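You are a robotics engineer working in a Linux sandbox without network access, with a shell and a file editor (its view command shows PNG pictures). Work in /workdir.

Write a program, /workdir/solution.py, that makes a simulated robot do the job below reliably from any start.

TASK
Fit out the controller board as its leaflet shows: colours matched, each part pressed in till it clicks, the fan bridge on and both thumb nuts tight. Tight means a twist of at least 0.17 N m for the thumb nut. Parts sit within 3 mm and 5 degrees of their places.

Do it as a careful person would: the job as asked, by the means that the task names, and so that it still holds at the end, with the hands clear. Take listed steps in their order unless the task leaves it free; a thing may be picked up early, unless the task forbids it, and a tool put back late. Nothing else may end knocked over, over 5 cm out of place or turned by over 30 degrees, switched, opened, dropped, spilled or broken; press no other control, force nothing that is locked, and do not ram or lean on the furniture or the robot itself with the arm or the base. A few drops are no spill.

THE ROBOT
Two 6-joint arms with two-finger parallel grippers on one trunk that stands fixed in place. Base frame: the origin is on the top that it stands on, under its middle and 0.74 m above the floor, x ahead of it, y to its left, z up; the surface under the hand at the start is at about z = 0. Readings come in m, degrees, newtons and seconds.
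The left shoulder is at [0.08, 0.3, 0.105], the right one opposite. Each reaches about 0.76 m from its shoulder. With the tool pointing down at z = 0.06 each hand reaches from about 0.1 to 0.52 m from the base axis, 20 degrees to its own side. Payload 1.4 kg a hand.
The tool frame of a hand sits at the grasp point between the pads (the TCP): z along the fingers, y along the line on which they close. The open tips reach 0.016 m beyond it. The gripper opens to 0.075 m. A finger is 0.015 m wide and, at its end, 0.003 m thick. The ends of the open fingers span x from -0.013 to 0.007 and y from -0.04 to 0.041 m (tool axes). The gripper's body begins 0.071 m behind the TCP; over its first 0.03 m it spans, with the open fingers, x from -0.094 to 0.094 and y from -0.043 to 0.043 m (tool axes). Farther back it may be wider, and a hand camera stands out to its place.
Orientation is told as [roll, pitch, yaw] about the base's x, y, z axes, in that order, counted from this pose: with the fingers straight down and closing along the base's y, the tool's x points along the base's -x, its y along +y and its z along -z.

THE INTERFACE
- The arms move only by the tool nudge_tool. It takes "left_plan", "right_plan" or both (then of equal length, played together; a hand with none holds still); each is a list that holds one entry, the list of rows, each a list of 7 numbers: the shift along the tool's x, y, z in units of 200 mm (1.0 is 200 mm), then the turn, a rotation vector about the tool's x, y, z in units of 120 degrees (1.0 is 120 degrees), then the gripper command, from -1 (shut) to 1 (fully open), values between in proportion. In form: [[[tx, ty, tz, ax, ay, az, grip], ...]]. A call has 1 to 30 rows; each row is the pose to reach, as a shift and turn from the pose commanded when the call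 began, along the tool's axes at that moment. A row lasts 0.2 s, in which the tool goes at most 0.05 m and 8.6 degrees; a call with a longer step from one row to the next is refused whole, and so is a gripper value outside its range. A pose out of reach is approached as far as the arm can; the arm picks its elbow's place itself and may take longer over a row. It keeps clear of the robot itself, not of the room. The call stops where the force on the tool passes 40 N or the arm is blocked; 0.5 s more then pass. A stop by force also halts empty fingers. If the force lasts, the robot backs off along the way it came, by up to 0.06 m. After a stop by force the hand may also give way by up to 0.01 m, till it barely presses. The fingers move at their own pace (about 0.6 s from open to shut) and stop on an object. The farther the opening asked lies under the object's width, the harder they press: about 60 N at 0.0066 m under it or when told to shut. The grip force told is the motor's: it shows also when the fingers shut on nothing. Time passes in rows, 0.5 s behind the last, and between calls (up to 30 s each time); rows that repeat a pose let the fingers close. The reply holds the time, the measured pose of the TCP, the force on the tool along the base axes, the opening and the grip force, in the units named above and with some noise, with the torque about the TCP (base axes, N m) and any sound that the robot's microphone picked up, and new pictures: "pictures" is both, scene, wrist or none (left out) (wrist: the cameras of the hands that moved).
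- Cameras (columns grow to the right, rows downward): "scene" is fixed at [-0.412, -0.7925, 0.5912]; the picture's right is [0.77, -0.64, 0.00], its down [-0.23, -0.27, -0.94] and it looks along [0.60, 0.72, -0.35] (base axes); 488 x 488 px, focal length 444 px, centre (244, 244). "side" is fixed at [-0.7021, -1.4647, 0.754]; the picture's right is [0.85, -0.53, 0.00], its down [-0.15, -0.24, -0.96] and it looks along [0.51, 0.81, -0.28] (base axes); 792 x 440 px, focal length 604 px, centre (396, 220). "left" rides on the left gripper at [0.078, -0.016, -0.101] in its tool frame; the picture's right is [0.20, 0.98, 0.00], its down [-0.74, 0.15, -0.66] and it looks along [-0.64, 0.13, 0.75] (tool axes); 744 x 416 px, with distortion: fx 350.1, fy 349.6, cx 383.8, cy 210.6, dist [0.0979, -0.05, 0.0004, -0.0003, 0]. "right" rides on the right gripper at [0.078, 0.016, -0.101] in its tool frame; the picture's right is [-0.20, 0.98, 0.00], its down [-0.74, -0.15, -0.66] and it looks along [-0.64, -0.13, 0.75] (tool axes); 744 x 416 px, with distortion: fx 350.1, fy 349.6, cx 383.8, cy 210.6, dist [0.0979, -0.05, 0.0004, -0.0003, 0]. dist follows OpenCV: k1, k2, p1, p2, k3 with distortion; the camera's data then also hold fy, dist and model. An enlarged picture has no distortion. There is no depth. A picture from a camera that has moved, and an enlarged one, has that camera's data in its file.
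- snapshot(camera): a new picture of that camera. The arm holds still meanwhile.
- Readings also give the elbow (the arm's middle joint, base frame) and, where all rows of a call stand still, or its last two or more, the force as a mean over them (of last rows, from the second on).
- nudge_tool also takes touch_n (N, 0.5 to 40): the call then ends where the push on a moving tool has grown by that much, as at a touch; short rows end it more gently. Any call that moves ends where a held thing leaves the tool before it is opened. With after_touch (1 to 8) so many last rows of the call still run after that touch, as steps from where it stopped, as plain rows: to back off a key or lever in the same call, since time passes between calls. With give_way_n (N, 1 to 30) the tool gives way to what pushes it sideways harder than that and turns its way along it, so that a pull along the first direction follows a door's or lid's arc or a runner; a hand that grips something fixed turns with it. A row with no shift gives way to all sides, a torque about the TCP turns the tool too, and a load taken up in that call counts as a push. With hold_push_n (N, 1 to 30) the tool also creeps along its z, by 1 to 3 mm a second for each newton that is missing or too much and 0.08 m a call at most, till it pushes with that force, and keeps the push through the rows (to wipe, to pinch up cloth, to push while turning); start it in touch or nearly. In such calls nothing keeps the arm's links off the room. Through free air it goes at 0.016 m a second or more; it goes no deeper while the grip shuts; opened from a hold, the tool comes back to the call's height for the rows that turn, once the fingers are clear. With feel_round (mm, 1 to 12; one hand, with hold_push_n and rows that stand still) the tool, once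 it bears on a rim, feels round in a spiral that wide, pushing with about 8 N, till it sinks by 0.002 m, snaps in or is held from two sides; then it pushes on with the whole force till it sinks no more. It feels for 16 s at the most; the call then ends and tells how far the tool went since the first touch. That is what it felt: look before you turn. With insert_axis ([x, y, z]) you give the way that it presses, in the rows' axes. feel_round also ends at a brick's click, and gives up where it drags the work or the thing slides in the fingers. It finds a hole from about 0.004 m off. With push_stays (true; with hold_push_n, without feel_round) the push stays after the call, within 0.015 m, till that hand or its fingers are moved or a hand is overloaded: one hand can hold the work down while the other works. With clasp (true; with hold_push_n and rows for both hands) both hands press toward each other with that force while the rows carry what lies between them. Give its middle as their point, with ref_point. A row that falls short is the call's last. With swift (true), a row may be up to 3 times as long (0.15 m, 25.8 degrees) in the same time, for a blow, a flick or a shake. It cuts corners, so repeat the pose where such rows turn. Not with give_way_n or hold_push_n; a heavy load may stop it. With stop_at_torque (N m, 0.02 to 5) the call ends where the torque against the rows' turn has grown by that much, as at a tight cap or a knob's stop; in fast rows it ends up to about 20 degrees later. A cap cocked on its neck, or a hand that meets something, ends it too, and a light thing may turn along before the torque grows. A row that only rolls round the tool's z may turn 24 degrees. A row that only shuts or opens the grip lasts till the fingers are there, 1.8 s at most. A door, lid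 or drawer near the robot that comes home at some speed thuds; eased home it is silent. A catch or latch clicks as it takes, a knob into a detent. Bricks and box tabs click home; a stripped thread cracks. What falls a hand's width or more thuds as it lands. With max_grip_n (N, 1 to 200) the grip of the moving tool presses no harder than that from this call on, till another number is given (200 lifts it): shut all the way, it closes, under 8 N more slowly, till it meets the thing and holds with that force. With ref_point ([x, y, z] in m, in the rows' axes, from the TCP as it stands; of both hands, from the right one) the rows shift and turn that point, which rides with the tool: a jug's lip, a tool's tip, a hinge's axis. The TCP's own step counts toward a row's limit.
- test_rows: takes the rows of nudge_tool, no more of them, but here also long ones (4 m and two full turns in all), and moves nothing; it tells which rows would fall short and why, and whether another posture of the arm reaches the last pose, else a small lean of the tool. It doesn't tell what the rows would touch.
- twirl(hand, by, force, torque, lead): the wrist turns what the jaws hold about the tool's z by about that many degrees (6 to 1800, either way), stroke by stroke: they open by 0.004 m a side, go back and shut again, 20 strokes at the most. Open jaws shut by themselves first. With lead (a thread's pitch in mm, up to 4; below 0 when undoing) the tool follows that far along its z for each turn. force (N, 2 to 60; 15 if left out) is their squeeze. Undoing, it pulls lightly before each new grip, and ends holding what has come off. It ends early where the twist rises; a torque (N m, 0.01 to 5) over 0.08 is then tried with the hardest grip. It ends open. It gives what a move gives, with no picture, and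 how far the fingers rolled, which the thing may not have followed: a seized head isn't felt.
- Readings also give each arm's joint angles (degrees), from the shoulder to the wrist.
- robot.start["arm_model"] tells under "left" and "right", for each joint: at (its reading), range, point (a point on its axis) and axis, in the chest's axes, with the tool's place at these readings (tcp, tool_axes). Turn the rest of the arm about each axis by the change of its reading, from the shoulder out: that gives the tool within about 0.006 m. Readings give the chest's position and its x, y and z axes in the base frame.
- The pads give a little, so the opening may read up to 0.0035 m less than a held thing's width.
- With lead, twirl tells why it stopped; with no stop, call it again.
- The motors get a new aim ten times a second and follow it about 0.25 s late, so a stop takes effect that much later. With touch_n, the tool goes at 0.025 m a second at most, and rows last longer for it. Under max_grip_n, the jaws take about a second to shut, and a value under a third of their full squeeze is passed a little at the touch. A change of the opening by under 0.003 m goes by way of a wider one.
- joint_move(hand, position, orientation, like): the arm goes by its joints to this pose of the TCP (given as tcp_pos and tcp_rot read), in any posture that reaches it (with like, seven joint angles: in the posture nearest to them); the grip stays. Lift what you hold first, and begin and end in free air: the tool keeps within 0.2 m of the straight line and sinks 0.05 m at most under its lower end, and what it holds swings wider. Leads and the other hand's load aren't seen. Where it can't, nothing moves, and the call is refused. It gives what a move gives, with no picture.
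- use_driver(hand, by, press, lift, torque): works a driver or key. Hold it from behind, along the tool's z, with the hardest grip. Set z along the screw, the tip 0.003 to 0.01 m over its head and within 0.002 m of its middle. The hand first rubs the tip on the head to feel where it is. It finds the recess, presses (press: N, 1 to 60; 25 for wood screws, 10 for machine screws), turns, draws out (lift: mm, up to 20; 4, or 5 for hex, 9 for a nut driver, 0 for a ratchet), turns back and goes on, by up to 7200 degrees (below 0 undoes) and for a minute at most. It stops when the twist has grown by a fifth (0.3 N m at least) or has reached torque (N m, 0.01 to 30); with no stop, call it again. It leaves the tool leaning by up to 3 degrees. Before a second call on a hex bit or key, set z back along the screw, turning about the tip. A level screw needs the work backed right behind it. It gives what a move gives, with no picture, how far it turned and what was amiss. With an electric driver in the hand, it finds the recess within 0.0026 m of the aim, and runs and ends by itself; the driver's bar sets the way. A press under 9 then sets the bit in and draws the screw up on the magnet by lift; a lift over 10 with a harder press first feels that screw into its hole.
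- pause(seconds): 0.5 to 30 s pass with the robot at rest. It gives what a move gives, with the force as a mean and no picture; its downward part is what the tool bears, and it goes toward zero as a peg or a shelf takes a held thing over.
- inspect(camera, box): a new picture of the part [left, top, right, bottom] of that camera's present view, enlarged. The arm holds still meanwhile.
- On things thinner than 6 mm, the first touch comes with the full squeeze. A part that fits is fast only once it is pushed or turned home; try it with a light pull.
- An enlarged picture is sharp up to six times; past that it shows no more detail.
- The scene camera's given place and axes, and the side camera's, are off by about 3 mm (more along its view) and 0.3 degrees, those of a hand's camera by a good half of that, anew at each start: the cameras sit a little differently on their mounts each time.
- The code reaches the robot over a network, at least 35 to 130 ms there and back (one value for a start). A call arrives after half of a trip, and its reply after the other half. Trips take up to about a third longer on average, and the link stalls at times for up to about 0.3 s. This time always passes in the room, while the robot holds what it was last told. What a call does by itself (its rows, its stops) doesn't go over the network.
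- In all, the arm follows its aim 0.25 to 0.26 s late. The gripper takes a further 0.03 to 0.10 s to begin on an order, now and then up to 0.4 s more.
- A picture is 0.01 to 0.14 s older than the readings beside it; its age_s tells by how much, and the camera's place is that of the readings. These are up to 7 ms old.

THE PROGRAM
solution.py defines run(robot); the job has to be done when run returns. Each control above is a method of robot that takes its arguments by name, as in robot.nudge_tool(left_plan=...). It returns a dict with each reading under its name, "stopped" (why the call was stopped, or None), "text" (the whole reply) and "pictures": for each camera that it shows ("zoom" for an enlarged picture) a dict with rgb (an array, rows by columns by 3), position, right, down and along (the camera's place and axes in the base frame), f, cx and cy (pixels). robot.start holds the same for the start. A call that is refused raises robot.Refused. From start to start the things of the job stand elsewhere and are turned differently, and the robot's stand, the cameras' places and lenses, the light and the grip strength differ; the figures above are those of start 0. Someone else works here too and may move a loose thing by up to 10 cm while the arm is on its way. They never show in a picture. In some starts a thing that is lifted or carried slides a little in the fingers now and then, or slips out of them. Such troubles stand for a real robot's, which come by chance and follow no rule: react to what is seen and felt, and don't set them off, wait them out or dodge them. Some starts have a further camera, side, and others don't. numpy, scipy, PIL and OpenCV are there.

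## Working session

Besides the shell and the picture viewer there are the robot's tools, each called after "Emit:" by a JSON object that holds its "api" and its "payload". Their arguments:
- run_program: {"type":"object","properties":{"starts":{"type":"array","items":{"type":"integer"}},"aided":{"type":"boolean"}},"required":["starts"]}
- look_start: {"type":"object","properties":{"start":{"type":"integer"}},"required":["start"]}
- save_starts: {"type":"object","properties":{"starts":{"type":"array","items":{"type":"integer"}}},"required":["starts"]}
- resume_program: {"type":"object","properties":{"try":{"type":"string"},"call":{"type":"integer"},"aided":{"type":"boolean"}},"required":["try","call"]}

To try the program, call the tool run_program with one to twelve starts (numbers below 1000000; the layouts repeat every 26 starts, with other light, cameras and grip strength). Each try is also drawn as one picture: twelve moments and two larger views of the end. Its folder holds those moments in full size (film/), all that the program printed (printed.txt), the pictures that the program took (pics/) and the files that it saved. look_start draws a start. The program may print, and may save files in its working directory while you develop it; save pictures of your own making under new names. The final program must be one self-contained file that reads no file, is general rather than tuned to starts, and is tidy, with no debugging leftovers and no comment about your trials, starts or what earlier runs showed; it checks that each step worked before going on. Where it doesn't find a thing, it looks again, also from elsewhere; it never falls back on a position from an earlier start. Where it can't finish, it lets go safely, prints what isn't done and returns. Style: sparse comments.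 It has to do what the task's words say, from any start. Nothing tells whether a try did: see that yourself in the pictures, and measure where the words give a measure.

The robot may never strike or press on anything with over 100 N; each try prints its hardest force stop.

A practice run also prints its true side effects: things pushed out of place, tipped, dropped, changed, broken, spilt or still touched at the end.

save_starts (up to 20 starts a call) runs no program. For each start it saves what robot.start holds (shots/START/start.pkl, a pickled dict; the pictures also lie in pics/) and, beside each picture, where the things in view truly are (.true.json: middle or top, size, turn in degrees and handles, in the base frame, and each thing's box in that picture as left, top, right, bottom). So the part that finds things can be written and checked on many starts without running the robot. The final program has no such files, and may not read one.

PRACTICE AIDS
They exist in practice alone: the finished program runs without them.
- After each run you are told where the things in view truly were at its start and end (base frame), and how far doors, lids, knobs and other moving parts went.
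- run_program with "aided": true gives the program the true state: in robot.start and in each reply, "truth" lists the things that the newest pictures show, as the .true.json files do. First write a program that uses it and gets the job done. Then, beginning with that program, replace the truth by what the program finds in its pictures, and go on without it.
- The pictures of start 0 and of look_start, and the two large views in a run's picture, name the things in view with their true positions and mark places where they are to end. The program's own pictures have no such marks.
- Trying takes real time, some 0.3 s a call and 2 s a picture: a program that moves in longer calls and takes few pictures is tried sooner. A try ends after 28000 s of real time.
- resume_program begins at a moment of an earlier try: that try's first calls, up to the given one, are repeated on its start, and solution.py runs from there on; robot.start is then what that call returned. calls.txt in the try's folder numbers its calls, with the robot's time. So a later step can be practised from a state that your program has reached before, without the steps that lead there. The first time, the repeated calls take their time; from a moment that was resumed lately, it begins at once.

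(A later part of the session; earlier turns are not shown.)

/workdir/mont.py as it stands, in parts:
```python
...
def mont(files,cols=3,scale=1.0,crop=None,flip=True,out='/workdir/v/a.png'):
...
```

```bash
cd /workdir && cat src/a_geo.py src/b_models.py
```

```text
"""Fits out the arm controller board, guided by the hand cameras."""
import itertools

import cv2
import numpy as np
from scipy import ndimage
from scipy.optimize import least_squares
from scipy.spatial import ConvexHull
from scipy.spatial.transform import Rotation

MM = 1e-3
DEG = np.pi / 180
X, Y, Z = np.eye(3)
DOWN = np.diag([-1.0, 1.0, -1.0])


# ---------------------------------------------------------------- geometry

def unit(v):
    return v / np.maximum(np.linalg.norm(v, axis=-1, keepdims=True), 1e-12)


def cross(a, b):
    return a[..., [1, 2, 0]] * b[..., [2, 0, 1]] - a[..., [2, 0, 1]] * b[..., [1, 2, 0]]


def rot(vector):
    return cv2.Rodrigues(np.asarray(vector, float))[0]


def rotvec(matrix):
    return Rotation.from_matrix(matrix[:3, :3]).as_rotvec()


def frame(rotation=None, place=(0, 0, 0)):
    pose = np.eye(4)
    if rotation is not None:
        pose[:3, :3] = rotation
    pose[:3, 3] = place
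    return pose


def inv(pose):
    return frame(pose[:3, :3].T, -pose[:3, :3].T @ pose[:3, 3])


def apply(pose, points):
    return np.asarray(points) @ pose[:3, :3].T + pose[:3, 3]


def shifted(poses, shift):
    poses = poses.copy()
    poses[..., :3, 3] += shift
    return poses


def stepped(pose, step):
    """The pose shifted by step[:3] and turned about its own origin by step[3:]."""
    return frame(rot(step[3:]) @ pose[:3, :3], pose[:3, 3] + step[:3])


def step_between(start, end):
    return np.r_[end[:3, 3] - start[:3, 3], rotvec(end[:3, :3] @ start[:3, :3].T)]


def yaw_of(pose):
    return np.arctan2(pose[1, 0], pose[0, 0])


def wrapped(angle):
    return (angle + np.pi) % (2 * np.pi) - np.pi


def nearest_rotation(matrix):
    left, _, right = np.linalg.svd(matrix)
    return left @ right


# ---------------------------------------------------------------- solids

PALETTE = {
    "wood": (190, 160, 115), "red": (180, 42, 34), "blue": (40, 65, 145),
    "yellow": (205, 160, 40), "purple": (100, 45, 125), "green": (65, 150, 70),
    "teal": (35, 130, 115), "orange": (215, 100, 40), "pcb": (50, 95, 60),
    "black": (45, 42, 38), "white": (215, 205, 180), "steel": (160, 152, 135),
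    "brass": (150, 115, 40), "finger": (70, 66, 58),
}
COLOUR = {name: index for index, name in enumerate(PALETTE)}


class Piece:
    """A convex solid of one colour; its corners are given in mm."""

    def __init__(self, corners, colour, bevel=0.0, traced=True):
        self.corners = np.array(corners, float) * MM
        self.colour, self.bevel, self.traced = COLOUR[colour], bevel * MM, traced
        hull = ConvexHull(self.corners)
        _, first = np.unique(hull.equations.round(6) + 0.0, axis=0, return_index=True)
        self.planes = hull.equations[first]
        normals = hull.equations[:, :3]
        self.edges = [
            (*self.corners[np.delete(hull.simplices[i], k)], normals[i], normals[j])
            for i, row in enumerate(hull.neighbors) for k, j in enumerate(row)
            if j > i and normals[i] @ normals[j] < 0.9999]


def prism(outline, z0, z1, colour, **options):
    return Piece([(x, y, z) for x, y in outline for z in (z0, z1)], colour, **options)


def rectangle(width, depth, x=0.0, y=0.0):
    return [(x + i * width / 2, y + j * depth / 2) for i, j in ((1, 1), (-1, 1), (-1, -1), (1, -1))]


def box(width, depth, z0, z1, colour, x=0.0, y=0.0, **options):
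    return prism(rectangle(width, depth, x, y), z0, z1, colour, **options)


def disc(diameter, z0, z1, colour, x=0.0, y=0.0, sides=12, **options):
    angles = np.arange(sides) * 2 * np.pi / sides
    radius = diameter / 2 * 3 / (1 + 2 * np.cos(np.pi / sides))
    outline = np.c_[x + radius * np.cos(angles), y + radius * np.sin(angles)]
    return prism(outline, z0, z1, colour, **options)


def keyed_foot(width, depth, height, key, colour):
    outline = rectangle(width, depth)[1:] + [(width / 2, depth / 2 - key), (width / 2 - key, depth / 2)]
    return prism(outline, 0, height, colour)


def socket(width, depth, z0, z1, colour, x=0.0, y=0.0, wall=2.6, lead=1.1):
    """Four walls whose tops slope inward; width and depth are the outer sizes."""
    outer = rectangle(width, depth, x, y)
    inner = rectangle(width - 2 * wall, depth - 2 * wall, x, y)
    return [Piece([(*outer[k], z) for k in (i - 1, i) for z in (z0, z1)]
                  + [(*inner[k], z) for k in (i - 1, i) for z in (z0, z1 - lead)], colour)
            for i in range(4)]


class Shape:
    """A rigid union of pieces, with points along its edges for tracking."""

    def __init__(self, pieces, spacing=1.5):
        self.pieces = pieces
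        self.planes = np.tile([0.0, 0, 0, -1], (len(pieces), max(len(p.planes) for p in pieces), 1))
        for row, piece in zip(self.planes, pieces):
            row[:len(piece.planes)] = piece.planes
        self.colours = np.array([p.colour for p in pieces])
        self.centres = np.array([(p.corners.min(0) + p.corners.max(0)) / 2 for p in pieces])
        self.radii = np.array([np.linalg.norm(p.corners - c, axis=1).max()
                               for p, c in zip(pieces, self.centres)])
        self.corners = np.vstack([p.corners for p in pieces])
        self.centre = (self.corners.min(0) + self.corners.max(0)) / 2
        self.radius = np.linalg.norm(self.corners - self.centre, axis=1).max()
        rows = []
        for piece in pieces:
            for a, b, n1, n2 in piece.edges:
                length = np.linalg.norm(b - a)
                count = int(round(length / (spacing * MM) + 0.3))
                rows += [np.r_[a + (b - a) * (k + 0.5) / count, (b - a) / length, n1, n2,
                               piece.bevel, piece.traced, piece.colour] for k in range(count)]
        rows = np.array(rows)
        self.trace = rows[rows[:, 13] > 0]

    def skin(self, spacing):
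        """Points all over the pieces' surfaces, about that many mm apart."""
        points = []
        for piece in self.pieces:
            for triangle in piece.corners[ConvexHull(piece.corners).simplices]:
                count = int(np.ptp(triangle, axis=0).max() / (spacing * MM) * 2) + 1
                points += [np.array([i, j, count - i - j]) @ triangle / count
                           for i in range(count + 1) for j in range(count + 1 - i)]
        points = np.vstack([self.corners, points])
        _, first = np.unique(np.round(points / (spacing * MM)), axis=0, return_index=True)
        return np.vstack([np.unique(self.corners, axis=0), points[first]])

    def cast(self, origin, rays):
        """Distance, colour and face normal of each unit ray's first hit."""
        reach, colour, normal = np.full(len(rays), np.inf), np.zeros(len(rays), int), np.zeros(rays.shape)
        to_centres = self.centres - origin
        miss = (to_centres ** 2).sum(1) - np.maximum(rays @ to_centres.T, 0) ** 2
        ray, piece = np.nonzero(miss < self.radii ** 2)
        height = (self.planes[..., :3] @ origin + self.planes[..., 3])[piece]
        slope = np.einsum("pfk,pk->pf", self.planes[piece, :, :3], rays[ray])
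        crossing = -height / np.where(np.abs(slope) < 1e-9, 1e-9, slope)
        entries = np.where(slope <= -1e-9, crossing, -np.inf)
        entry = entries.max(1)
        hit = np.flatnonzero((entry < np.where(slope > -1e-9, crossing, np.inf).min(1)) & (entry > 0))
        hit = hit[np.argsort(-entry[hit])]
        reach[ray[hit]] = entry[hit]
        colour[ray[hit]] = self.colours[piece[hit]]
        normal[ray[hit]] = self.planes[piece[hit], entries[hit].argmax(1), :3]
        return reach, colour, normal


def cast(bodies, origin, rays):
    """First hits among (shape, pose) bodies: distance, colour, normal and the body's index."""
    reach, colour = np.full(len(rays), np.inf), np.zeros(len(rays), int)
    normal, owner = np.zeros(rays.shape), np.full(len(rays), -1)
    for index, (shape, pose) in enumerate(bodies):
        to_centre = apply(pose, shape.centre) - origin
        near = np.flatnonzero(to_centre @ to_centre - np.maximum(rays @ to_centre, 0) ** 2 < shape.radius ** 2)
        if len(near):
            far, tint, face = shape.cast(apply(inv(pose), origin), rays[near] @ pose[:3, :3])
            first = far < reach[near]
            near = near[first]
            reach[near], colour[near], owner[near] = far[first], tint[first], index
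            normal[near] = face[first] @ pose[:3, :3].T
    return reach, colour, normal, owner


# ---------------------------------------------------------------- the kit and the gripper

PCB_TOP = 11.0
FOOT = 7.6
RIM = 6.9
STANDOFF = 38.2
STUD = 10.3
DRIVER_COLOURS = ("red", "blue", "yellow", "purple")
FUSE_COLOURS = ("red", "blue", "yellow")
COLUMNS = (-69, -23, 23, 69)
FUSE_COLUMNS = (38, 66, 94)
STUD_PLACES = ((-102, 44), (102, 44))


class Kind:
    """A kind of part. Its grips are boxes (width, depth, z0, z1, x) in mm that the jaws may take."""

    def __init__(self, name, colour, pieces, grips, symmetry=1, spacing=1.0):
        self.name, self.colour, self.symmetry = name, COLOUR[colour], symmetry
        self.shape = Shape(pieces, spacing)
        self.grips = np.array(grips, float) * MM
        self.turns = [frame(rot(Z * 2 * np.pi * k / symmetry)) for k in range(symmetry)]
        self.rests = self._rests()

    def _rests(self):
        """The poses in which the part can lie on the table, the upright one first."""
        corners, weight = self.shape.corners, self.shape.centre
        hull = ConvexHull(corners)
        found = [(-Z, 0.0)]
        for simplex, plane in zip(hull.simplices, hull.equations):
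            shares = np.linalg.solve(np.c_[(corners[simplex[1:]] - corners[simplex[0]]).T, plane[:3]],
                                     weight - corners[simplex[0]])[:2]
            known = any(turn[:3, :3] @ plane[:3] @ normal > 0.97 for turn in self.turns for normal, _ in found)
            if shares.min() > -1e-6 and shares.sum() < 1 + 1e-6 and not known:
                found.append((plane[:3], plane[3]))
        return [frame(Rotation.align_vectors(-Z, normal)[0].as_matrix(), -offset * Z) for normal, offset in found]


def driver(colour):
    top = FOOT + 10.3
    return Kind(f"{colour} driver module", colour, [
        keyed_foot(18, 28, FOOT, 4.2, "black"), box(23, 33, FOOT, top, colour, bevel=0.6),
        *socket(19.2, 19.2, top, top + 3.9, colour, y=5, wall=2.25, lead=1.0),
        box(10.3, 10.3, top, top + 0.1, "steel", y=5), disc(6.5, top, top + 1.3, "white", y=-11.1),
    ], [(23, 33, FOOT, top, 0)])


def heat_sink(colour):
    fins = [box(1.15, 14, 4.6, 17, colour, x=3.21 * k) for k in range(-2, 3)]
    return Kind(f"{colour} heat sink", colour, [box(14, 14, 0, 4.6, colour, bevel=0.3)] + fins,
                [(14, 14, 6, 17, 0)], symmetry=2)


def fuse(colour):
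    return Kind(f"{colour} fuse", colour, [box(6, 24, 0, FOOT, "steel"), box(9, 29, FOOT, 28.6, colour, bevel=0.6)],
                [(9, 29, 11, 28.6, 0)], symmetry=2)


DRIVERS = [driver(colour) for colour in DRIVER_COLOURS]
HEAT_SINKS = [heat_sink(colour) for colour in DRIVER_COLOURS]
FUSES = [fuse(colour) for colour in FUSE_COLOURS]
TERMINAL = Kind("terminal block", "green", [
    keyed_foot(20, 11, FOOT, 3.5, "green"), box(23, 13.8, FOOT, 20.5, "green", bevel=0.5),
    *(disc(3.7, 20.5, 20.7, "steel", 5.12 * (k - 1.5), 1.6, sides=8) for k in range(4)),
    *(box(3, 0.2, 10.4, 15.2, "black", 5.12 * (k - 1.5), -6.9) for k in range(4)),
], [(23, 13.8, 9, 20.5, 0)], spacing=0.8)
PROCESSOR = Kind("processor module", "teal", [
    keyed_foot(46, 16, FOOT, 4, "black"), box(52, 22, FOOT, 16.2, "teal", bevel=0.6),
    box(22, 16, 16.2, 19, "steel", x=5, bevel=0.3), box(7.3, 9.2, 16.2, 19.3, "steel", x=-22.5, bevel=0.5),
], [(52, 22, FOOT, 16.2, 0)])
RELAY = Kind("relay", "orange", [
    keyed_foot(22, 22, FOOT, 4, "black"), box(26, 26, FOOT, 31.7, "orange", bevel=0.6),
    disc(4, 31.7, 31.9, "black", 8.2, 8.2, sides=8),
], [(26, 26, 12, 31.7, 0)])
BRIDGE = Kind("fan bridge", "black", [box(222, 40, 0, 2.4, "steel")] + [piece for side in (-1, 1) for piece in (
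    box(39.7, 39.7, 2.4, 14, "black", 46 * side, bevel=0.6), disc(16.2, 14, 14.3, "white", 46 * side, sides=16),
    disc(7, 2.4, 2.45, "black", 102 * side))],
    [(39.7, 39.7, 2.4, 14, 46 * side) for side in (-1, 1)], symmetry=2, spacing=2.0)
NUT = Kind("thumb nut", "steel", [
    disc(16, 0, 1.2, "black"), disc(24.5, 1.2, 12.4, "steel", sides=24), disc(6.8, 12.4, 12.45, "black"),
], [(24.5, 24.5, 1.2, 12.4, 0)], symmetry=24)
KINDS = DRIVERS + HEAT_SINKS + [TERMINAL, PROCESSOR, RELAY] + FUSES + [BRIDGE, NUT]


def board_pieces():
    """The empty board: x to the right, y to the back, the origin on top of its middle."""
    pieces = [box(231.7, 151.6, -PCB_TOP, -3, "black"), box(224, 144, -3, 0, "pcb")]
    for x, colour in zip(COLUMNS, DRIVER_COLOURS):
        pieces += [box(31.2, 41.4, 0, 0.05, colour, x, 44), *socket(23.8, 33.8, 0, RIM, "black", x, 44),
                   *socket(25.8, 16.8, 0, RIM, "green", x, -52)]
    for x, colour in zip(FUSE_COLUMNS, FUSE_COLOURS):
        pieces += [box(19.2, 36.3, 0, 0.05, colour, x, -8), *socket(11.8, 29.8, 0, RIM, "black", x, -8)]
    pieces += socket(51.8, 21.8, 0, RIM, "black", -66, -8) + socket(27.8, 27.8, 0, RIM, "white", -4, -8)
    for x, y in STUD_PLACES:
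        pieces += [disc(10.8, 0, STANDOFF, "brass", x, y), disc(6, STANDOFF, STANDOFF + STUD, "steel", x, y),
                   disc(8, 0, 7.6, "black", x, -56), disc(6.4, 7.6, 7.7, "steel", x, -56),
                   box(22, 23.6, -PCB_TOP, 2 - PCB_TOP, "steel", 127 * np.sign(x)),
                   disc(9, 2 - PCB_TOP, 5 - PCB_TOP, "steel", 127 * np.sign(x), traced=False)]
    return pieces


def finger_pieces(side, sections, **options):
    """Sections are (z, least x, thickness, set-back of the inner face); side is +1 or -1."""
    rings = [[(x, side * y, z) for x, y in ((6.1, back), (6.1, thick), (least, back / 2), (least, back / 2 + 1))]
             for z, least, thick, back in sections]
    return [Piece(a + b, "finger", **options) for a, b in zip(rings, rings[1:])]


FINGER_ENDS = ((14.6, -5.6, 2.9, 0), (-9.6, -25.4, 7, 1.4), (-27.2, -42.2, 13.7, 2.9))
FINGER_ROOTS = ((-27.2, -43, 14, 2), (-42, -70, 22, 0), (-52, -98, 27, 0), (-70, -98, 27, 0))
BOARD = Shape(board_pieces(), 2.5)
FINGERS = {side: Shape(finger_pieces(side, FINGER_ENDS) + finger_pieces(side, FINGER_ROOTS, traced=False), 1.5)
           for side in (-1, 1)}
PALM = Shape([box(110, 92, -90, -59, "finger", x=-43), disc(60, -200, -90, "finger", x=-44, sides=8)], 6)
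CAMERA_CASE = Shape([box(34, 80, -128, -93, "finger", x=86)], 6)
```

```bash
cd /workdir && cat src/c_track.py src/d_kin.py
```

```text
# ---------------------------------------------------------------- pictures and edge tracking

TONE_AXES = np.array([[0.707, -0.707, 0], [0.408, 0.408, -0.816], [0.2, 0.2, 0.2]], np.float32).T


def tone(rgb):
    """Two log-chroma values and a weakened log-brightness."""
    return np.log(np.asarray(rgb, np.float32) + 12) @ TONE_AXES


TONES = tone(list(PALETTE.values()))


def camera_frame(picture):
    axes = np.array([picture["right"], picture["down"], picture["along"]]).T
    return frame(nearest_rotation(axes), picture["position"])


class View:
    """A colour-balanced picture with its lens and its camera's pose in the room."""

    def __init__(self, picture, pose, gains):
        self.image = picture["rgb"].astype(np.float32) * np.float32(gains)
        self.size = np.array(self.image.shape[1::-1])
        self.focal = np.array([picture["f"], picture.get("fy", picture["f"])])
        self.centre = np.array([picture["cx"], picture["cy"]]) - 0.5
        self.lens = np.array(picture.get("dist", np.zeros(5)), float)
        self.pose = pose

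    def _bend(self, flat):
        k1, k2, p1, p2, _ = self.lens
        x, y = flat[..., 0], flat[..., 1]
        r2 = np.minimum(x * x + y * y, 2.0)
        radial = flat * (k1 * r2 + k2 * r2 * r2)[..., None]
        return radial + np.stack([2 * p1 * x * y + p2 * (r2 + 2 * x * x), p1 * (r2 + 2 * y * y) + 2 * p2 * x * y], -1)

    def project(self, points):
        local = apply(inv(self.pose), points)
        flat = local[..., :2] / np.maximum(local[..., 2:], 1e-3)
        return (flat + self._bend(flat)) * self.focal + self.centre

    def rays(self, pixels):
        bent = flat = (pixels - self.centre) / self.focal
        for _ in range(4 if self.lens.any() else 0):
            flat = bent - self._bend(flat)
        return unit(np.concatenate([flat, np.ones_like(flat[..., :1])], -1)) @ self.pose[:3, :3].T

    def inside(self, pixels, margin=3):
        return ((pixels > margin) & (pixels < self.size - 1 - margin)).all(-1)

    def sample(self, pixels):
        return cv2.remap(self.image, np.float32(pixels), None, cv2.INTER_LINEAR, borderMode=cv2.BORDER_REPLICATE)

    def pixel_size(self, point):
        return np.linalg.norm(point - self.pose[:3, 3]) / self.focal[0]


def likeness(tones, colours):
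    """How much the tones look like the palette's colours, from 0 to 1, however they are lit."""
    wanted = TONES[colours]
    strength = np.linalg.norm(wanted[..., :2], axis=-1)
    towards = wanted[..., :2] / np.maximum(strength, 1e-6)[..., None]
    offset = tones - wanted
    along = offset[..., 0] * towards[..., 0] + offset[..., 1] * towards[..., 1]
    across = offset[..., 0] * towards[..., 1] - offset[..., 1] * towards[..., 0]
    error = ((along / (0.12 + 0.3 * strength)) ** 2 + (across / (0.12 + 0.08 * strength)) ** 2
             + (offset[..., 2] / 0.4) ** 2)
    return np.exp(-error / 2)


class Outline:
    """The edges of a body that a view should show, with the colours on their two sides."""

    def __init__(self, view, shape, pose, others):
        self.view = view
        rows, turn, eye = shape.trace, pose[:3, :3], view.pose[:3, 3]
        sight = unit(rows[:, :3] - apply(inv(pose), eye))
        n1, n2 = rows[:, 6:9], rows[:, 9:12]
        front1, front2 = (n1 * sight).sum(1) < 0, (n2 * sight).sum(1) < 0
        rim = front1 != front2
        keep = rim | (front1 & ((n1 * n2).sum(1) < 0.8))
        keep &= view.inside(view.project(apply(pose, rows[:, :3])))
        keep &= np.abs((rows[:, 3:6] * sight).sum(1)) < 0.97
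        rows, sight, n1, n2, rim = rows[keep], sight[keep], n1[keep], n2[keep], rim[keep]
        outward = unit(cross(rows[:, 3:6], sight))
        outward *= np.sign((outward * (n1 + n2)).sum(1) + 1e-9)[:, None]
        sharp = apply(pose, rows[:, :3])
        pixels = view.project(sharp)
        tangent = unit(view.project(sharp + rows[:, 3:6] @ turn.T * 1e-4) - pixels)
        normals = np.c_[tangent[:, 1], -tangent[:, 0]]
        normals *= np.sign(((view.project(sharp + outward @ turn.T * 1e-4) - pixels) * normals).sum(1))[:, None]
        aside = np.clip(0.5 * MM / view.pixel_size(apply(pose, shape.centre)), 1.2, 3.0)
        rays = view.rays(np.vstack([pixels, pixels - aside * normals, pixels + aside * normals]))
        reach, colour, face, _ = (np.split(a, 3) for a in cast([(shape, pose)] + others, eye, rays))
        depth = np.linalg.norm(sharp - eye, axis=1)
        stepped_back = np.minimum(reach[2], 9) > depth + 3 * MM
        shaded = ((face[1] * face[2]).sum(1) < 0.8) | stepped_back
        keep = (reach[0] > depth - 0.4 * MM) & (np.abs(reach[1] - depth) < 4 * MM) & (reach[2] > depth - 4 * MM)
        keep &= (colour[1] != colour[2]) | shaded
        rounded = rows[:, :3] + rows[:, 12:13] * (np.where(rim[:, None], outward, unit(n1 + n2)) - n1 - n2)
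        self.points, self.normals = rounded[keep], normals[keep]
        self.inner, self.outer = colour[1][keep], colour[2][keep]

    def search(self, pose, span):
        """Looks across each edge for its place; gives the pixels found and their weights."""
        view, count = self.view, len(self.points)
        if not count:
            return np.zeros((0, 2)), np.zeros(0)
        world = apply(pose, self.points)
        span = max(span / view.pixel_size(world.mean(0)), 2.0)
        stride = max(span / 12, 0.75)
        half = int(np.ceil(span / stride))
        offsets = np.arange(-half - 3, half + 4) * stride
        pixels = view.project(world)
        colours = view.sample(pixels[:, None] + offsets[:, None] * self.normals[:, None])
        tones = tone(colours)
        change = (tones[:, 1:-5] + tones[:, 2:-4] - tones[:, 4:-2] - tones[:, 5:-1]) / 2
        expected = TONES[self.inner] - TONES[self.outer]
        same = (self.inner == self.outer)[:, None]
        contrast = np.where(same, np.abs(change[..., 2]), (change * unit(expected)[:, None]).sum(2))
        contrast = np.clip(contrast / np.where(same, 0.35, 0.1 + 0.5 * np.linalg.norm(expected, axis=1)[:, None]), 0, 1.5)
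        match = ((0.1 + 0.9 * likeness(tones[:, :-6], self.inner[:, None]))
                 * (0.4 + 0.6 * likeness(tones[:, 6:], self.outer[:, None])))
        score = contrast * match
        best = (score * np.exp(-0.7 * (offsets[3:-3] / span) ** 2)).argmax(1)
        rows = np.arange(count)[:, None]
        window = colours[rows, best[:, None] + np.arange(7)]
        slope = (np.diff(window, axis=1) * unit(window[:, 5] - window[:, 1])[:, None]).sum(2)
        slope = np.maximum(slope - 0.3 * slope.max(1, keepdims=True), 0) ** 2 + 1e-9
        found = offsets[best + 3] + stride * (slope @ (np.arange(6) - 2.5)) / slope.sum(1)
        weights = np.minimum(score[rows[:, 0], best], 1.0) * view.inside(pixels)
        return pixels + found[:, None] * self.normals, np.where(weights > 0.08, weights, 0)

    def errors(self, pose, pixels):
        """The distances to the pixels found, in metres, and how a step of the pose changes them."""
        view = self.view
        world = apply(pose, self.points)
        local = apply(inv(view.pose), world)
        scale = local[:, 2] / view.focal[0]
        errors = ((pixels - view.project(world)) * self.normals).sum(1) * scale
        push = np.c_[self.normals, -(self.normals * local[:, :2]).sum(1) / local[:, 2]] @ view.pose[:3, :3].T
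        return errors, np.c_[push, cross(world - pose[:3, 3], push)], scale


class Fit:
    """A body's pose, drawn from a guess onto the edges in the views."""

    def __init__(self, views, shape, guess, doubt, others=(), spans=(4, 2, 1, 0.6)):
        self.pose, self.quality, self.count = guess, 0.0, 0
        prior = np.diag(1 / np.square(doubt))
        self.information = np.zeros((6, 6))
        traced_at = None
        for span in np.array(spans) * MM:
            if traced_at is None or np.abs(step_between(traced_at, self.pose) * [1, 1, 1, .03, .03, .03]).max() > MM:
                outlines = [Outline(view, shape, self.pose, list(others)) for view in views]
                outlines, traced_at = [o for o in outlines if len(o.points)], self.pose
            if not outlines:
                return
            found = [o.search(self.pose, span) for o in outlines]
            strength = np.concatenate([weights for _, weights in found])
            for softness in (0.6, 0.3, 0.2):
                errors, slopes, scale = map(np.concatenate, zip(*(
                    o.errors(self.pose, pixels) for o, (pixels, _) in zip(outlines, found))))
                noise = 0.1 * MM + 0.5 * scale
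                agreement = 1 / (1 + (errors / np.maximum(softness * span, noise)) ** 2) ** 2
                weights = strength * agreement / (3 * np.maximum(0.1 * span, noise)) ** 2
                self.information = slopes.T @ (slopes * weights[:, None])
                pull = slopes.T @ (weights * errors) - prior @ step_between(guess, self.pose)
                self.pose = stepped(self.pose, np.linalg.solve(self.information + prior, pull))
            marked = np.concatenate([o.inner != o.outer for o in outlines])
            close = (strength > 0.15) & (np.abs(errors) < 0.25 * MM + scale)
            self.count = int(close.sum())
            self.quality = (close * np.where(marked, 1, 0.2)).sum() / (np.where(marked, 1, 0.2).sum() + 3)
            self.outlines, self.found = outlines, found


# ---------------------------------------------------------------- arm kinematics

SHOULDER = np.array([0.02, 0.105])
UPPER_ARM = 0.264
FOREARM = np.array([0.245, 0.06])
WRIST_LINK = 0.074
WRIST_TO_TCP = np.array([0.044, 0.0, 0.1663])
HAND_AT_ZERO = np.array([[0.0, 0, 1], [0, 1, 0], [-1, 0, 0]])
JOINT_RANGE = np.array([[-140, -88, 2, -88, 2, -118], [140, 118, 175, 88, 178, 118]]) * DEG
JOINT_STIFFNESS = np.array([80.0, 80, 80, 10, 10, 10])


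def spin(axis, angles):
    """Rotation matrices about a coordinate axis."""
    i, j = (axis + 1) % 3, (axis + 2) % 3
    turn = np.zeros(np.shape(angles) + (3, 3))
    turn[..., axis, axis] = 1
    turn[..., i, i] = turn[..., j, j] = np.cos(angles)
    turn[..., j, i] = np.sin(angles)
    turn[..., i, j] = -turn[..., j, i]
    return turn


def links(joints):
    """Points on the six joint axes, the axes, and the tool's pose."""
    q1, q2, q3, q4, q5, q6 = np.moveaxis(joints, -1, 0)
    turret = spin(2, q1)
    upper = turret @ spin(1, q2)
    fore = upper @ spin(1, q3 - np.pi / 2)
    pitch = fore @ spin(1, q4)
    swing = pitch @ spin(2, np.pi / 2 - q5)
    hand = swing @ spin(0, q6) @ HAND_AT_ZERO
    shoulder = turret @ [SHOULDER[0], 0, SHOULDER[1]]
    elbow = shoulder + upper[..., 2] * UPPER_ARM
    knuckle = elbow + fore @ [FOREARM[0], 0, FOREARM[1]]
    wrist = knuckle + pitch[..., 0] * WRIST_LINK
    pose = np.zeros(hand.shape[:-2] + (4, 4))
    pose[..., :3, :3], pose[..., :3, 3], pose[..., 3, 3] = hand, wrist + hand @ WRIST_TO_TCP, 1
    points = np.stack([0 * shoulder, shoulder, elbow, knuckle, wrist, wrist], -2)
    axes = np.stack([turret[..., 2], upper[..., 1], fore[..., 1], pitch[..., 1], -swing[..., 2], swing[..., 0]], -2)
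    return points, axes, pose


def forward(joints):
    return links(joints)[2]


def jacobian(joints):
    points, axes, pose = links(joints)
    return np.hstack([cross(axes, pose[:3, 3] - points), axes]).T


def inverse(poses):
    """Elbow-up joint angles of tool poses; a pose beyond reach gives a straight arm."""
    hand = poses[..., :3, :3]
    wrist = poses[..., :3, 3] - hand @ WRIST_TO_TCP
    q1 = np.arctan2(wrist[..., 1], wrist[..., 0])
    hand = spin(2, -q1) @ hand
    swing = -np.arcsin(np.clip(hand[..., 1, 2], -1, 1))
    pitch = np.arctan2(-hand[..., 2, 2], hand[..., 0, 2])
    rolled = spin(2, swing) @ spin(1, -pitch) @ hand
    out = np.hypot(wrist[..., 0], wrist[..., 1]) - WRIST_LINK * np.cos(pitch) - SHOULDER[0]
    up = wrist[..., 2] + WRIST_LINK * np.sin(pitch) - SHOULDER[1]
    fore = np.hypot(*FOREARM)
    bend = np.arccos(np.clip((out ** 2 + up ** 2 - UPPER_ARM ** 2 - fore ** 2) / (2 * UPPER_ARM * fore), -1, 1))
    q2 = np.arctan2(out, up) - np.arctan2(fore * np.sin(bend), UPPER_ARM + fore * np.cos(bend))
    q3 = bend + np.arctan2(FOREARM[1], FOREARM[0])
    return np.stack([q1, q2, q3, pitch - q2 - q3 + np.pi / 2, swing + np.pi / 2,
                     np.arctan2(rolled[..., 2, 1], rolled[..., 1, 1])], -1)
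```

```bash
cd /workdir && cat src/e_arm.py x2.py devlib.py dv.py mont.py truth.py
```

```text
# ---------------------------------------------------------------- one arm and its camera

WIDE_OPEN = 0.075
JOINT_PLAY = np.array([0.3, 0.65, -0.6, 0.35, 0.35, 0.35]) * DEG
SHAKE = (3, -2.5, 2, -1.6, 1.3, -1, 0.6, 0)
CAMERA_LOOKS = np.array([-0.643, 0.133, 0.754])


class Halted(Exception):
    """A move ended early."""


class Shot:
    """A picture with what is needed to place it again after a new calibration."""

    def __init__(self, arm, picture):
        self.arm, self.picture, self.joints, self.gap = arm, picture, arm.joints, arm.gap
        self.mount = inv(arm.reading) @ camera_frame(picture)

    def tool(self):
        return self.arm.pose_at(self.joints)

    def camera(self):
        return self.tool() @ shifted(self.mount, self.arm.mount_error)

    def view(self):
        return View(self.picture, self.camera(), self.arm.gains)

    def gripper(self, gap=None):
        tool, half = self.tool(), (gap or self.gap) / 2
        return [(FINGERS[side], tool @ frame(place=Y * side * half)) for side in FINGERS] + [(PALM, tool)]


class Arm:
    """Joint angles are as the motors read them; poses are true ones, as far as calibrated."""

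    def __init__(self, robot, side):
        self.robot, self.side, self.sign = robot, side, 1 if side == "left" else -1
        self.foot = frame(place=(0.06, 0.3 * self.sign, 0))
        self.stand, self.offsets, self.hand = self.foot, np.zeros(6), np.eye(4)
        self.mount_error, self.gains = np.zeros(3), np.ones(3)
        self.opening = WIDE_OPEN
        self.read(robot.start)
        self.first_shot = Shot(self, robot.start["pictures"][side])
        self.aim = None

    def read(self, reply):
        turn = Rotation.from_euler("xyz", reply[f"{self.side}_tcp_rot"], degrees=True).as_matrix()
        self.reading = frame(turn @ DOWN, reply[f"{self.side}_tcp_pos"])
        self.joints = inverse(inv(self.foot) @ self.reading)
        self.gap = reply[f"{self.side}_finger_gap"]
        self.reply = reply

    def pose_at(self, joints):
        return self.stand @ forward(joints + self.offsets) @ self.hand

    def joints_for(self, poses):
        return inverse(inv(self.stand) @ poses @ inv(self.hand)) - self.offsets

    @property
    def pose(self):
        return self.pose_at(self.joints)

    def anchor(self):
        """Makes the commanded pose known again by commanding the present one."""
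        self.aim = np.clip(self.joints, JOINT_RANGE[0] + DEG / 2, JOINT_RANGE[1] - DEG / 2)
        pose = self.foot @ forward(self.aim)
        angles = Rotation.from_matrix(pose[:3, :3] @ DOWN).as_euler("xyz", degrees=True)
        self.read(self.robot.joint_move(hand=self.side, position=pose[:3, 3].tolist(), orientation=angles.tolist()))

    def rows(self, path):
        """The rows of one call through these joint angles, from the present aim."""
        grip = 2 * self.opening / WIDE_OPEN - 1
        steps = inv(forward(self.aim)) @ forward(np.array(path))
        return [[*(step[:3, 3] / 0.2).tolist(), *(rotvec(step) / (120 * DEG)).tolist(), grip] for step in steps]

    def divide(self, stations, pace):
        """Joint angles for each row through the stations, at most pace apart."""
        path, last = [], self.aim
        for station in np.clip(stations, JOINT_RANGE[0] + DEG / 2, JOINT_RANGE[1] - DEG / 2):
            poses = forward(np.linspace(last, station, 7))
            steps = np.array([step_between(a, b) for a, b in zip(poses, poses[1:])])
            share = max(np.linalg.norm(steps[:, :3], axis=1).max() / pace,
                        np.linalg.norm(steps[:, 3:], axis=1).max() / (8 * DEG))
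            path += list(np.linspace(last, station, int(6 * share) + 2)[1:])
            last = station
        return path

    def play(self, stations, pace=0.04, **options):
        """Moves through the joint angles; gives the replies' text."""
        if self.aim is None:
            self.anchor()
        path, text = self.divide(stations, pace), ""
        while path:
            turns = np.abs(np.array(path[:30]) - self.aim).sum(1)
            count = max(1, int(np.cumprod(turns < 170 * DEG).sum()))
            plan = {f"{self.side}_plan": [self.rows(path[:count])]}
            self.read(self.robot.nudge_tool(pictures="none", **plan, **options))
            self.aim, path, text = path[count - 1], path[count:], text + self.reply["text"]
            if self.reply["stopped"] or "out of reach" in self.reply["text"]:
                self.aim = None
                raise Halted(self.reply["stopped"] or "out of reach")
        return text

    def line(self, start, end, step=0.01):
        """Joint angles along a straight line of the tool."""
        change = step_between(start, end)
        count = int(np.linalg.norm(change[:3]) / step) + 1
        return list(self.joints_for(np.array([stepped(start, change * k / count) for k in range(1, count + 1)])))

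    def settling(self, joints, strength=1.0):
        """A dying shake that takes the joints' friction out of where the arm comes to rest."""
        return [joints + JOINT_PLAY * swing * strength for swing in SHAKE]

    def pushing(self, joints, force):
        """The aim that makes the tool at these joint angles push with this force."""
        return joints + jacobian(joints + self.offsets)[:3].T @ force / JOINT_STIFFNESS

    def grip(self, opening, **options):
        self.opening = opening
        return self.play([self.joints if self.aim is None else self.aim] * 3, **options)

    def snapshot(self):
        return Shot(self, self.robot.snapshot(camera=self.side)["pictures"][self.side])

    def zoom(self, point, radius):
        """An enlarged shot of the ball round the point."""
        whole = self.first_shot
        view = View(whole.picture, self.pose @ shifted(whole.mount, self.mount_error), self.gains)
        half = view.size / 2 * np.clip(radius / view.pixel_size(point) / (view.size[1] / 2), 0.2, 0.9)
        middle = np.clip(view.project(point), half, view.size - half)
        corners = [int(value) for value in (*(middle - half), *(middle + half))]
        return Shot(self, self.robot.inspect(camera=self.side, box=corners)["pictures"]["zoom"])
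import sys; sys.path.insert(0,'/workdir')
from devlib import Recorder
SURVEY=[(-20,130,-100),(15,130,-100),(50,130,-100),(80,130,-100),(30,50,100),(0,50,100),(-30,50,100),(-60,50,100)]
def posture(a,q):
    q=np.array(q,float)
    return (q if a.sign<0 else q*[-1,1,1,1,-1,-1]+[0,0,0,0,180,0])*DEG
def run(robot):
    robot=Recorder(robot); arms=[Arm(robot,h) for h in('left','right')]
    for a in arms:
        park=posture(a,(-45,-10,90,85,90,0)); a.opening=0.004
        a.play([np.r_[a.joints[0],park[1:5],a.joints[5]]])
        for j,s,r in SURVEY:
            q=posture(a,(j,0,90,85,s,r)); a.play([q,q],pace=.048); a.snapshot()
        a.play([park],pace=.048)
"""dev helpers: record / replay of robot replies"""
import pickle,glob,os,cv2,numpy as np,time
class Recorder:
    def __init__(s,robot,n0=0):
        s._r=robot; s.start=robot.start; s.Refused=robot.Refused; s.f=open('replies.pkl','wb'); s.n=n0; s.t=0; s.real=0; s._dump('start',{},robot.start)
    def _dump(s,name,kw,o):
        o={k:v for k,v in dict(o).items()}
        o['pictures']={c:{k:v for k,v in p.items() if k!='rgb'} for c,p in (o.get('pictures') or {}).items()}
        pickle.dump((s.n,name,kw,o),s.f); s.f.flush()
    def __getattr__(s,name):
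        def call(**kw):
            t=time.time(); s.n+=1; o=getattr(s._r,name)(**kw); s.real+=time.time()-t; s.t=o.get('t',s.t); s._dump(name,kw,o); return o
        return call
def records(run):
    d=glob.glob(f'/workdir/runs/{run}*')[0]; f=open(d+'/replies.pkl','rb'); out=[]
    while True:
        try: out.append(pickle.load(f))
        except EOFError: return d,out
class EndOfLog(BaseException): pass
class Replayer:
    class Refused(Exception): pass
    def __init__(s,run):
        s.d,s.L=records(run); s.i=0; s.n=0; s.t=0; s.real=0; s.start=s._load(s.L[0])
    def _load(s,rec):
        n,name,kw,o=rec; o=dict(o); o['pictures']={c:dict(p) for c,p in o['pictures'].items()}
        for c,p in o['pictures'].items():
            if c in('scene','side'): continue
            im=cv2.imread(f'{s.d}/pics/{n:03d}_{c}.png'); p['rgb']=im[...,::-1].copy()
        s.n=n; s.t=o.get('t',s.t); return o
    def __getattr__(s,name):
        def call(**kw):
            s.i+=1
            if s.i>=len(s.L) or s.L[s.i][1]!=name: raise EndOfLog(f'{s.i} {name}')
            return s._load(s.L[s.i])
        return call
import json,cv2,numpy as np,glob,pickle,time
np.set_printoptions(precision=2,suppress=True,linewidth=170)
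def loadpic(f):
    d=json.load(open(f[:-4]+'.json')); d['rgb']=cv2.imread(f)[...,::-1].copy(); return d
def load_src(g,upto='z'):
    for f in sorted(glob.glob('/workdir/src/*.py')):
        if f.split('/')[-1][0]<=upto: exec(compile(open(f).read(),f,'exec'),g)
def draw(view,fits,sc=2,crop=None):
    im=np.clip(view.image,0,255).astype(np.uint8)[...,::-1]
    im=cv2.resize(im,None,fx=sc,fy=sc,interpolation=cv2.INTER_CUBIC); allp=[]
    for F in fits:
        for o,(px,w) in zip(getattr(F,'outlines',[]),getattr(F,'found',[])):
            if o.view is not view: continue
            P=view.project(o.points@F.pose[:3,:3].T+F.pose[:3,3]); e=np.abs(((px-P)*o.normals).sum(1)); allp.append(P)
            for p,ww,ee in zip(P,w,e):
                c=(255,255,0) if ww>0.15 and ee<1.3 else (255,0,255) if ww>0.15 else (0,0,0)
                cv2.circle(im,tuple(int(a) for a in (p+0.5)*sc*8-4),8,c,-1,cv2.LINE_AA,3)
    if crop and allp:
        P=np.vstack(allp); c=((P.min(0)+P.max(0))/2*sc).astype(int); r=int((P.max(0)-P.min(0)).max()*sc*0.62)+8
        im=np.pad(im,((r,r),(r,r),(0,0)))[c[1]:c[1]+2*r,c[0]:c[0]+2*r]; im=cv2.resize(im,(crop,crop),interpolation=cv2.INTER_AREA)
    return im
import sys,glob,cv2,numpy as np
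def mont(files,cols=3,scale=1.0,crop=None,flip=True,out='/workdir/v/a.png'):
    L=[]
    for f in files:
        a=cv2.imread(f) if isinstance(f,str) else f
        if flip: a=a[::-1,::-1]
        if crop: a=a[:, (a.shape[1]-crop)//2:(a.shape[1]+crop)//2]
        a=cv2.resize(a,None,fx=scale,fy=scale,interpolation=cv2.INTER_AREA)
        if isinstance(f,str): cv2.putText(a,f.split('/')[-1][:-4],(3,14),0,0.45,(255,255,255),1)
        L.append(a)
    h=max(l.shape[0] for l in L); w=max(l.shape[1] for l in L)
    L=[np.pad(l,((0,h-l.shape[0]),(0,w-l.shape[1]),(0,0))) for l in L]
    L+=[L[0]*0]*(-len(L)%cols)
    cv2.imwrite(out,np.vstack([np.hstack(L[i:i+cols]) for i in range(0,len(L),cols)]))
import json,glob,numpy as np
def things(s):
    out=[]
    for ss in range(s%26,200,26):
      for f in glob.glob(f'/workdir/shots/{ss}/pics/*.true.json'):
        for t in json.load(open(f))['things']:
            if not any(t['name']==u['name'] and np.linalg.norm(np.subtract(t['centre'],u['centre']))<0.008 for u in out): out.append(t)
    return out
```

```bash
cd /workdir && ls runs/013_start0/pics | head -40 && python -c "
from mont import *
import glob
f=sorted(glob.glob('runs/013_start0/pics/*_left.png')+glob.glob('runs/013_start0/pics/*_right.png'))
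print(len(f))
mont(f,3,0.75)
" && cat x1.py && cat cal3.py
```

```text
000_left.json
000_left.png
000_right.json
000_right.png
000_scene.json
000_scene.png
000_side.json
000_side.png
006_left.json
006_left.png
008_left.json
008_left.png
010_left.json
010_left.png
013_left.json
013_left.png
018_left.json
018_left.png
021_left.json
021_left.png
023_left.json
023_left.png
025_left.json
025_left.png
033_right.json
033_right.png
035_right.json
035_right.png
037_right.json
037_right.png
040_right.json
040_right.png
045_right.json
045_right.png
048_right.json
048_right.png
050_right.json
050_right.png
052_right.json
052_right.png
18
import sys,pickle,time
sys.path.insert(0,'/workdir')
from dv import draw
np.set_printoptions(precision=2,suppress=True,linewidth=170)
U=np.array([MM]*3+[DEG]*3)
LOG=open('log.txt','w')
def log(*a): print(*a,file=LOG,flush=True)
def extra(t): return [l for l in t.split('\n') if l and not l.startswith(('left_','right_','chest','t:','right joints','left joints'))]
B0=frame(rot(Z*-91.83*DEG),[0.323,-0.109,0.011])
def setup(robot):
    R=Arm(robot,'right'); R.stand=frame(rot(np.array([.1,-.34,0])*DEG),Z*-3.16*MM)@R.foot
    R.offsets=np.array([-2.1,0,.37,1.68,.49,2.2])*DEG; R.hand=frame(place=np.array([-.73,.07,-1.23])*MM); R.mount_error=np.array([1.1,-.4,-2.2])*MM
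    return R
def part_pose(x,y,yaw): return frame(rot(Z*yaw*DEG),[x,y,0])
def grasp(kind,axis,sign,lean=0,gi=0):
    w,d,z0,z1,x=kind.grips[gi]; y=sign*(X,Y)[axis]; z=rot(y*lean*DEG)@-Z; Rr=np.c_[cross(y,z),y,z]
    g=np.array([x,0,max((z0+z1)/2,z1-9*MM)]); G=frame(Rr,g-Rr@np.array([-1,0,10.5])*MM)
    low=apply(G,np.array([[7,0,16],[-6,0,16]])*MM)[:,2].min()
    return shifted(G,Z*max(0,z0+1*MM-low)),(w,d)[axis]
def margin(a,T):
    q=a.joints_for(T); return min((q-JOINT_RANGE[0]).min(),(JOINT_RANGE[1]-q).min(),q[2]-30*DEG,142*DEG-q[2])
NP=[0]
def show(view,fits):
    NP[0]+=1; cv2.imwrite(f'fit{NP[0]:03d}.jpg',draw(view,fits,1.3))
def travel(a,T,h=0.10):
    P=a.pose; up=lambda T:np.clip(a.joints_for(shifted(T,Z*max(0,h-T[2,3]))),JOINT_RANGE[0]+2*DEG,JOINT_RANGE[1]-2*DEG)
    q=a.joints_for(T); a.play([up(P),up(T),q]+a.settling(q))
def pick(a,kind,P,G,width,others=(),hover=0.025):
    a.opening=min(width+0.018,0.075); travel(a,shifted(P@G,Z*hover))
    s=a.zoom(apply(P,kind.shape.centre),kind.shape.radius+0.012); v=s.view()
    F=Fit([v],kind.shape,P,[.004,.004,.002,.01,.01,.05],s.gripper()+list(others),spans=(6,4,2,1,.6)); show(v,[F])
    log('pick',kind.name,F.quality,step_between(P,F.pose)/U); P=F.pose; T=P@G
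    q=a.joints_for(T); a.play(a.line(a.pose_at(a.aim),shifted(T,Z*.004))+a.settling(q,.6)); log(' at grasp',step_between(T,a.pose)/U,a.reply['right_ft_force'])
    log(extra(a.grip(0)),a.gap,a.reply['right_grip_force'],step_between(T,a.pose)/U)
    H=inv(a.pose)@P
    a.play(a.line(T,shifted(T,Z*hover)))
    return H
def sight(a,kind,H,host,hp,others,r=0.03):
    s=a.zoom(apply(a.pose@H,kind.shape.centre*[1,1,0]),r); v=s.view(); T=s.tool(); w=None
    F=Fit([v],kind.shape,T@H,[.003]*3+[.05]*3,s.gripper()+[(host,hp)]+others,spans=(3,2,1,.6))
    FB=Fit([v],host,hp,[.003]*3+[.005]*3,s.gripper()+[(kind.shape,F.pose)]+others,spans=(3,2,1,.6)); show(v,[F,FB])
    log(' sight',round(F.quality,2),round(FB.quality,2),'inhand',step_between(H,inv(T)@F.pose)/U,'host',step_between(hp,FB.pose)/U)
    return inv(T)@F.pose,FB.pose
def insert(a,kind,H,host,hp,seat,others,width,depth=RIM,off=(0,0),wig=1.5):
    tgt=lambda h:shifted(hp@seat,Z*h*MM+np.r_[off,0]*MM)@inv(H)
    travel(a,tgt(depth+14))
    H,hp=sight(a,kind,H,host,hp,others)
    q=a.joints_for(tgt(depth+3)); a.play([q]+a.settling(q))
    H,hp=sight(a,kind,H,host,hp,others)
    err=lambda:step_between(hp@seat,a.pose@H)/U
    log(' hover err',err())
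    n=12; path=[a.joints_for(shifted(tgt(depth+2-(depth+4)*k/n),wig*MM*np.array([np.cos(k*2.2),np.sin(k*2.2),0]))) for k in range(n+1)]+[a.joints_for(tgt(-2))]
    log(extra(a.play(path)),' after descent',err(),a.reply['right_ft_force'])
    q=a.joints_for(tgt(0.5))
    for f in (4,8,12,16,20,25,30):
        t=a.play([a.pushing(q,-Z*f)]*2); log('  f',f,err(),a.reply['right_ft_force'],extra(t))
        if 'click' in t: break
        if err()[2]>depth-2 and f>=8: break
    H2,hp=sight(a,kind,H,host,hp,others); H=H2; log(' seated',err())
    a.play([a.joints]); a.grip(width+0.007); a.play(a.line(a.pose,shifted(a.pose,Z*0.03)))
    return hp
def choose(a,kind,P,S,axes=(0,1)):
    c=[]
    for axis in axes:
      for sign in(1,-1):
        for lean in (0,10,-10,20,-20,30,-30):
          for gi in range(len(kind.grips)):
            G,w=grasp(kind,axis,sign,lean,gi)
            mp=[min(margin(a,shifted(P@t@G,Z*h)) for h in(0,.025)) for t in kind.turns]; ms=[min(margin(a,shifted(S@t@G,Z*h)) for h in(0,.025)) for t in kind.turns]
            if min(max(mp),max(ms))>3*DEG: c.append((abs(lean)+axis*.1,len(c),G,w,P@kind.turns[np.argmax(mp)],kind.turns[np.argmax(ms)],(axis,sign,lean)))
    c=min(c); log('grasp',c[-1]); return c[2:6]
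def run(robot):
    a=setup(robot); others=[]
    at=lambda u,v,z=0:frame(place=np.array([u,v,z])*MM)
    for kind,P,seat,off in ((DRIVERS[3],part_pose(.261,.064,99),at(69,44),(0,0)),(HEAT_SINKS[3],part_pose(.192,.105,91),at(0,5,17.9),(0,0)),(RELAY,part_pose(.401,-.292,31),at(-4,-8),(1.5,0)),(TERMINAL,part_pose(.168,-.109,-132),at(-23,-52),(0,1.5)),(FUSES[1],part_pose(.462,-.305,70),at(66,-8),(0,0))):
        sink='sink' in kind.name
        host,hp=(DRIVERS[3].shape,B0@at(69,44)) if sink else (BOARD,B0)
        G,w,P,turn=choose(a,kind,P,hp@seat,(1,) if kind is DRIVERS[3] or kind is TERMINAL else (0,1))
        try:
            H=pick(a,kind,P,G,w)
            insert(a,kind,H,host,hp,seat@turn,[(BOARD,B0)] if sink else others,w,3.9 if sink else RIM,off)
        except Halted as e:
            log('HALT',e,a.reply['text']); a.grip(w+.008); a.play(a.line(a.pose,shifted(a.pose,Z*0.03)))
        others.append((kind.shape,hp@seat))
from dv import *
t=time.time(); load_src(globals(),'d'); print(time.time()-t)
for k in KINDS: print(k.name,len(k.shape.trace),[ (r[2,:3].round(2).tolist(),round(r[2,3]*1e3,1)) for r in k.rests] if 'red' in k.name or k.name.split()[0] not in DRIVER_COLOURS else '')
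D=[x for x in pickle.load(open('v/cal1.pkl','rb')) if x['quality']>.55]
B0=frame(rot(Z*-88.3*DEG),[0.3225,-0.0895,0.011])
FO={'left':np.array([-.7,-.8,-.1])*MM,'right':np.array([-1.1,.4,2.2])*MM}
for x in D:
    x['foot']=frame(None,[.06,.3 if x['h']=='left' else -.3,0]); x['M']=frame(None,-FO[x['h']])@inv(x['foot']@forward(x['q']))@x['cam']; x['rel']=inv(x['cam'])@x['B']
def sag(q):
    pts,ax,T=links(q); tau=lambda j,c:ax[j]@np.cross(c-pts[j],-Z)
    c=pts[4]+T[:3,2]*.055+T[:3,0]*.005
    return np.array([0,0,tau(2,c),tau(3,c),tau(4,c),0])
for x in D: x['sag']=sag(x['q'])
N=dict(B=3,st=3,ol=6,orr=6,sag=6,ml=6,mr=6,pl=6,pr=6); SD=dict(B=[50,50,20],st=[5,1,1],ol=[3,1,1,3,1.5,3],orr=[3,1,1,3,1.5,3],sag=[20]*6,ml=[.7]*3+[.2]*3,mr=[.7]*3+[.2]*3,pl=[2,2,2,.5,.5,.01],pr=[2,2,2,.5,.5,.01])
def res(p,use,show=False):
    g={k:np.zeros(n) for k,n in N.items()}; i=0; pr=[]
    for k in use: g[k]=p[i:i+N[k]]; i+=N[k]; pr+=list(g[k]/SD[k])
    B=stepped(B0,np.r_[g['B'][:2]*MM,0,0,0,g['B'][2]*DEG]); out=[]; U=np.array([MM]*3+[DEG]*3)
    St=frame(rot(np.r_[g['st'][1:],0]*DEG),Z*g['st'][0]*MM)
    for x in D:
        l=x['h']=='left'
        q=x['q']+DEG*(g['ol' if l else 'orr']+g['sag']*x['sag'])
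        C=St@stepped(x['foot'],g['pl' if l else 'pr']*U)@forward(q)@stepped(x['M'],g['ml' if l else 'mr']*U)
        out.append(step_between(B,C@x['rel'])/U)
    if show: print('  rms',np.sqrt((np.array(out)**2).mean(0)).round(2),{k:g[k].round(2).tolist() for k in use})
    return np.r_[np.ravel(np.array(out)/[.7,.7,.7,.15,.15,.15])*.5,pr]
for use in ('B st ol orr','B st ol orr sag','B st ol orr ml mr','B st ol orr sag ml mr','B st ol orr sag ml mr pl pr'):
    use=use.split(); r=least_squares(res,np.zeros(sum(N[k] for k in use)),args=(use,)); res(r.x,use,True)
```

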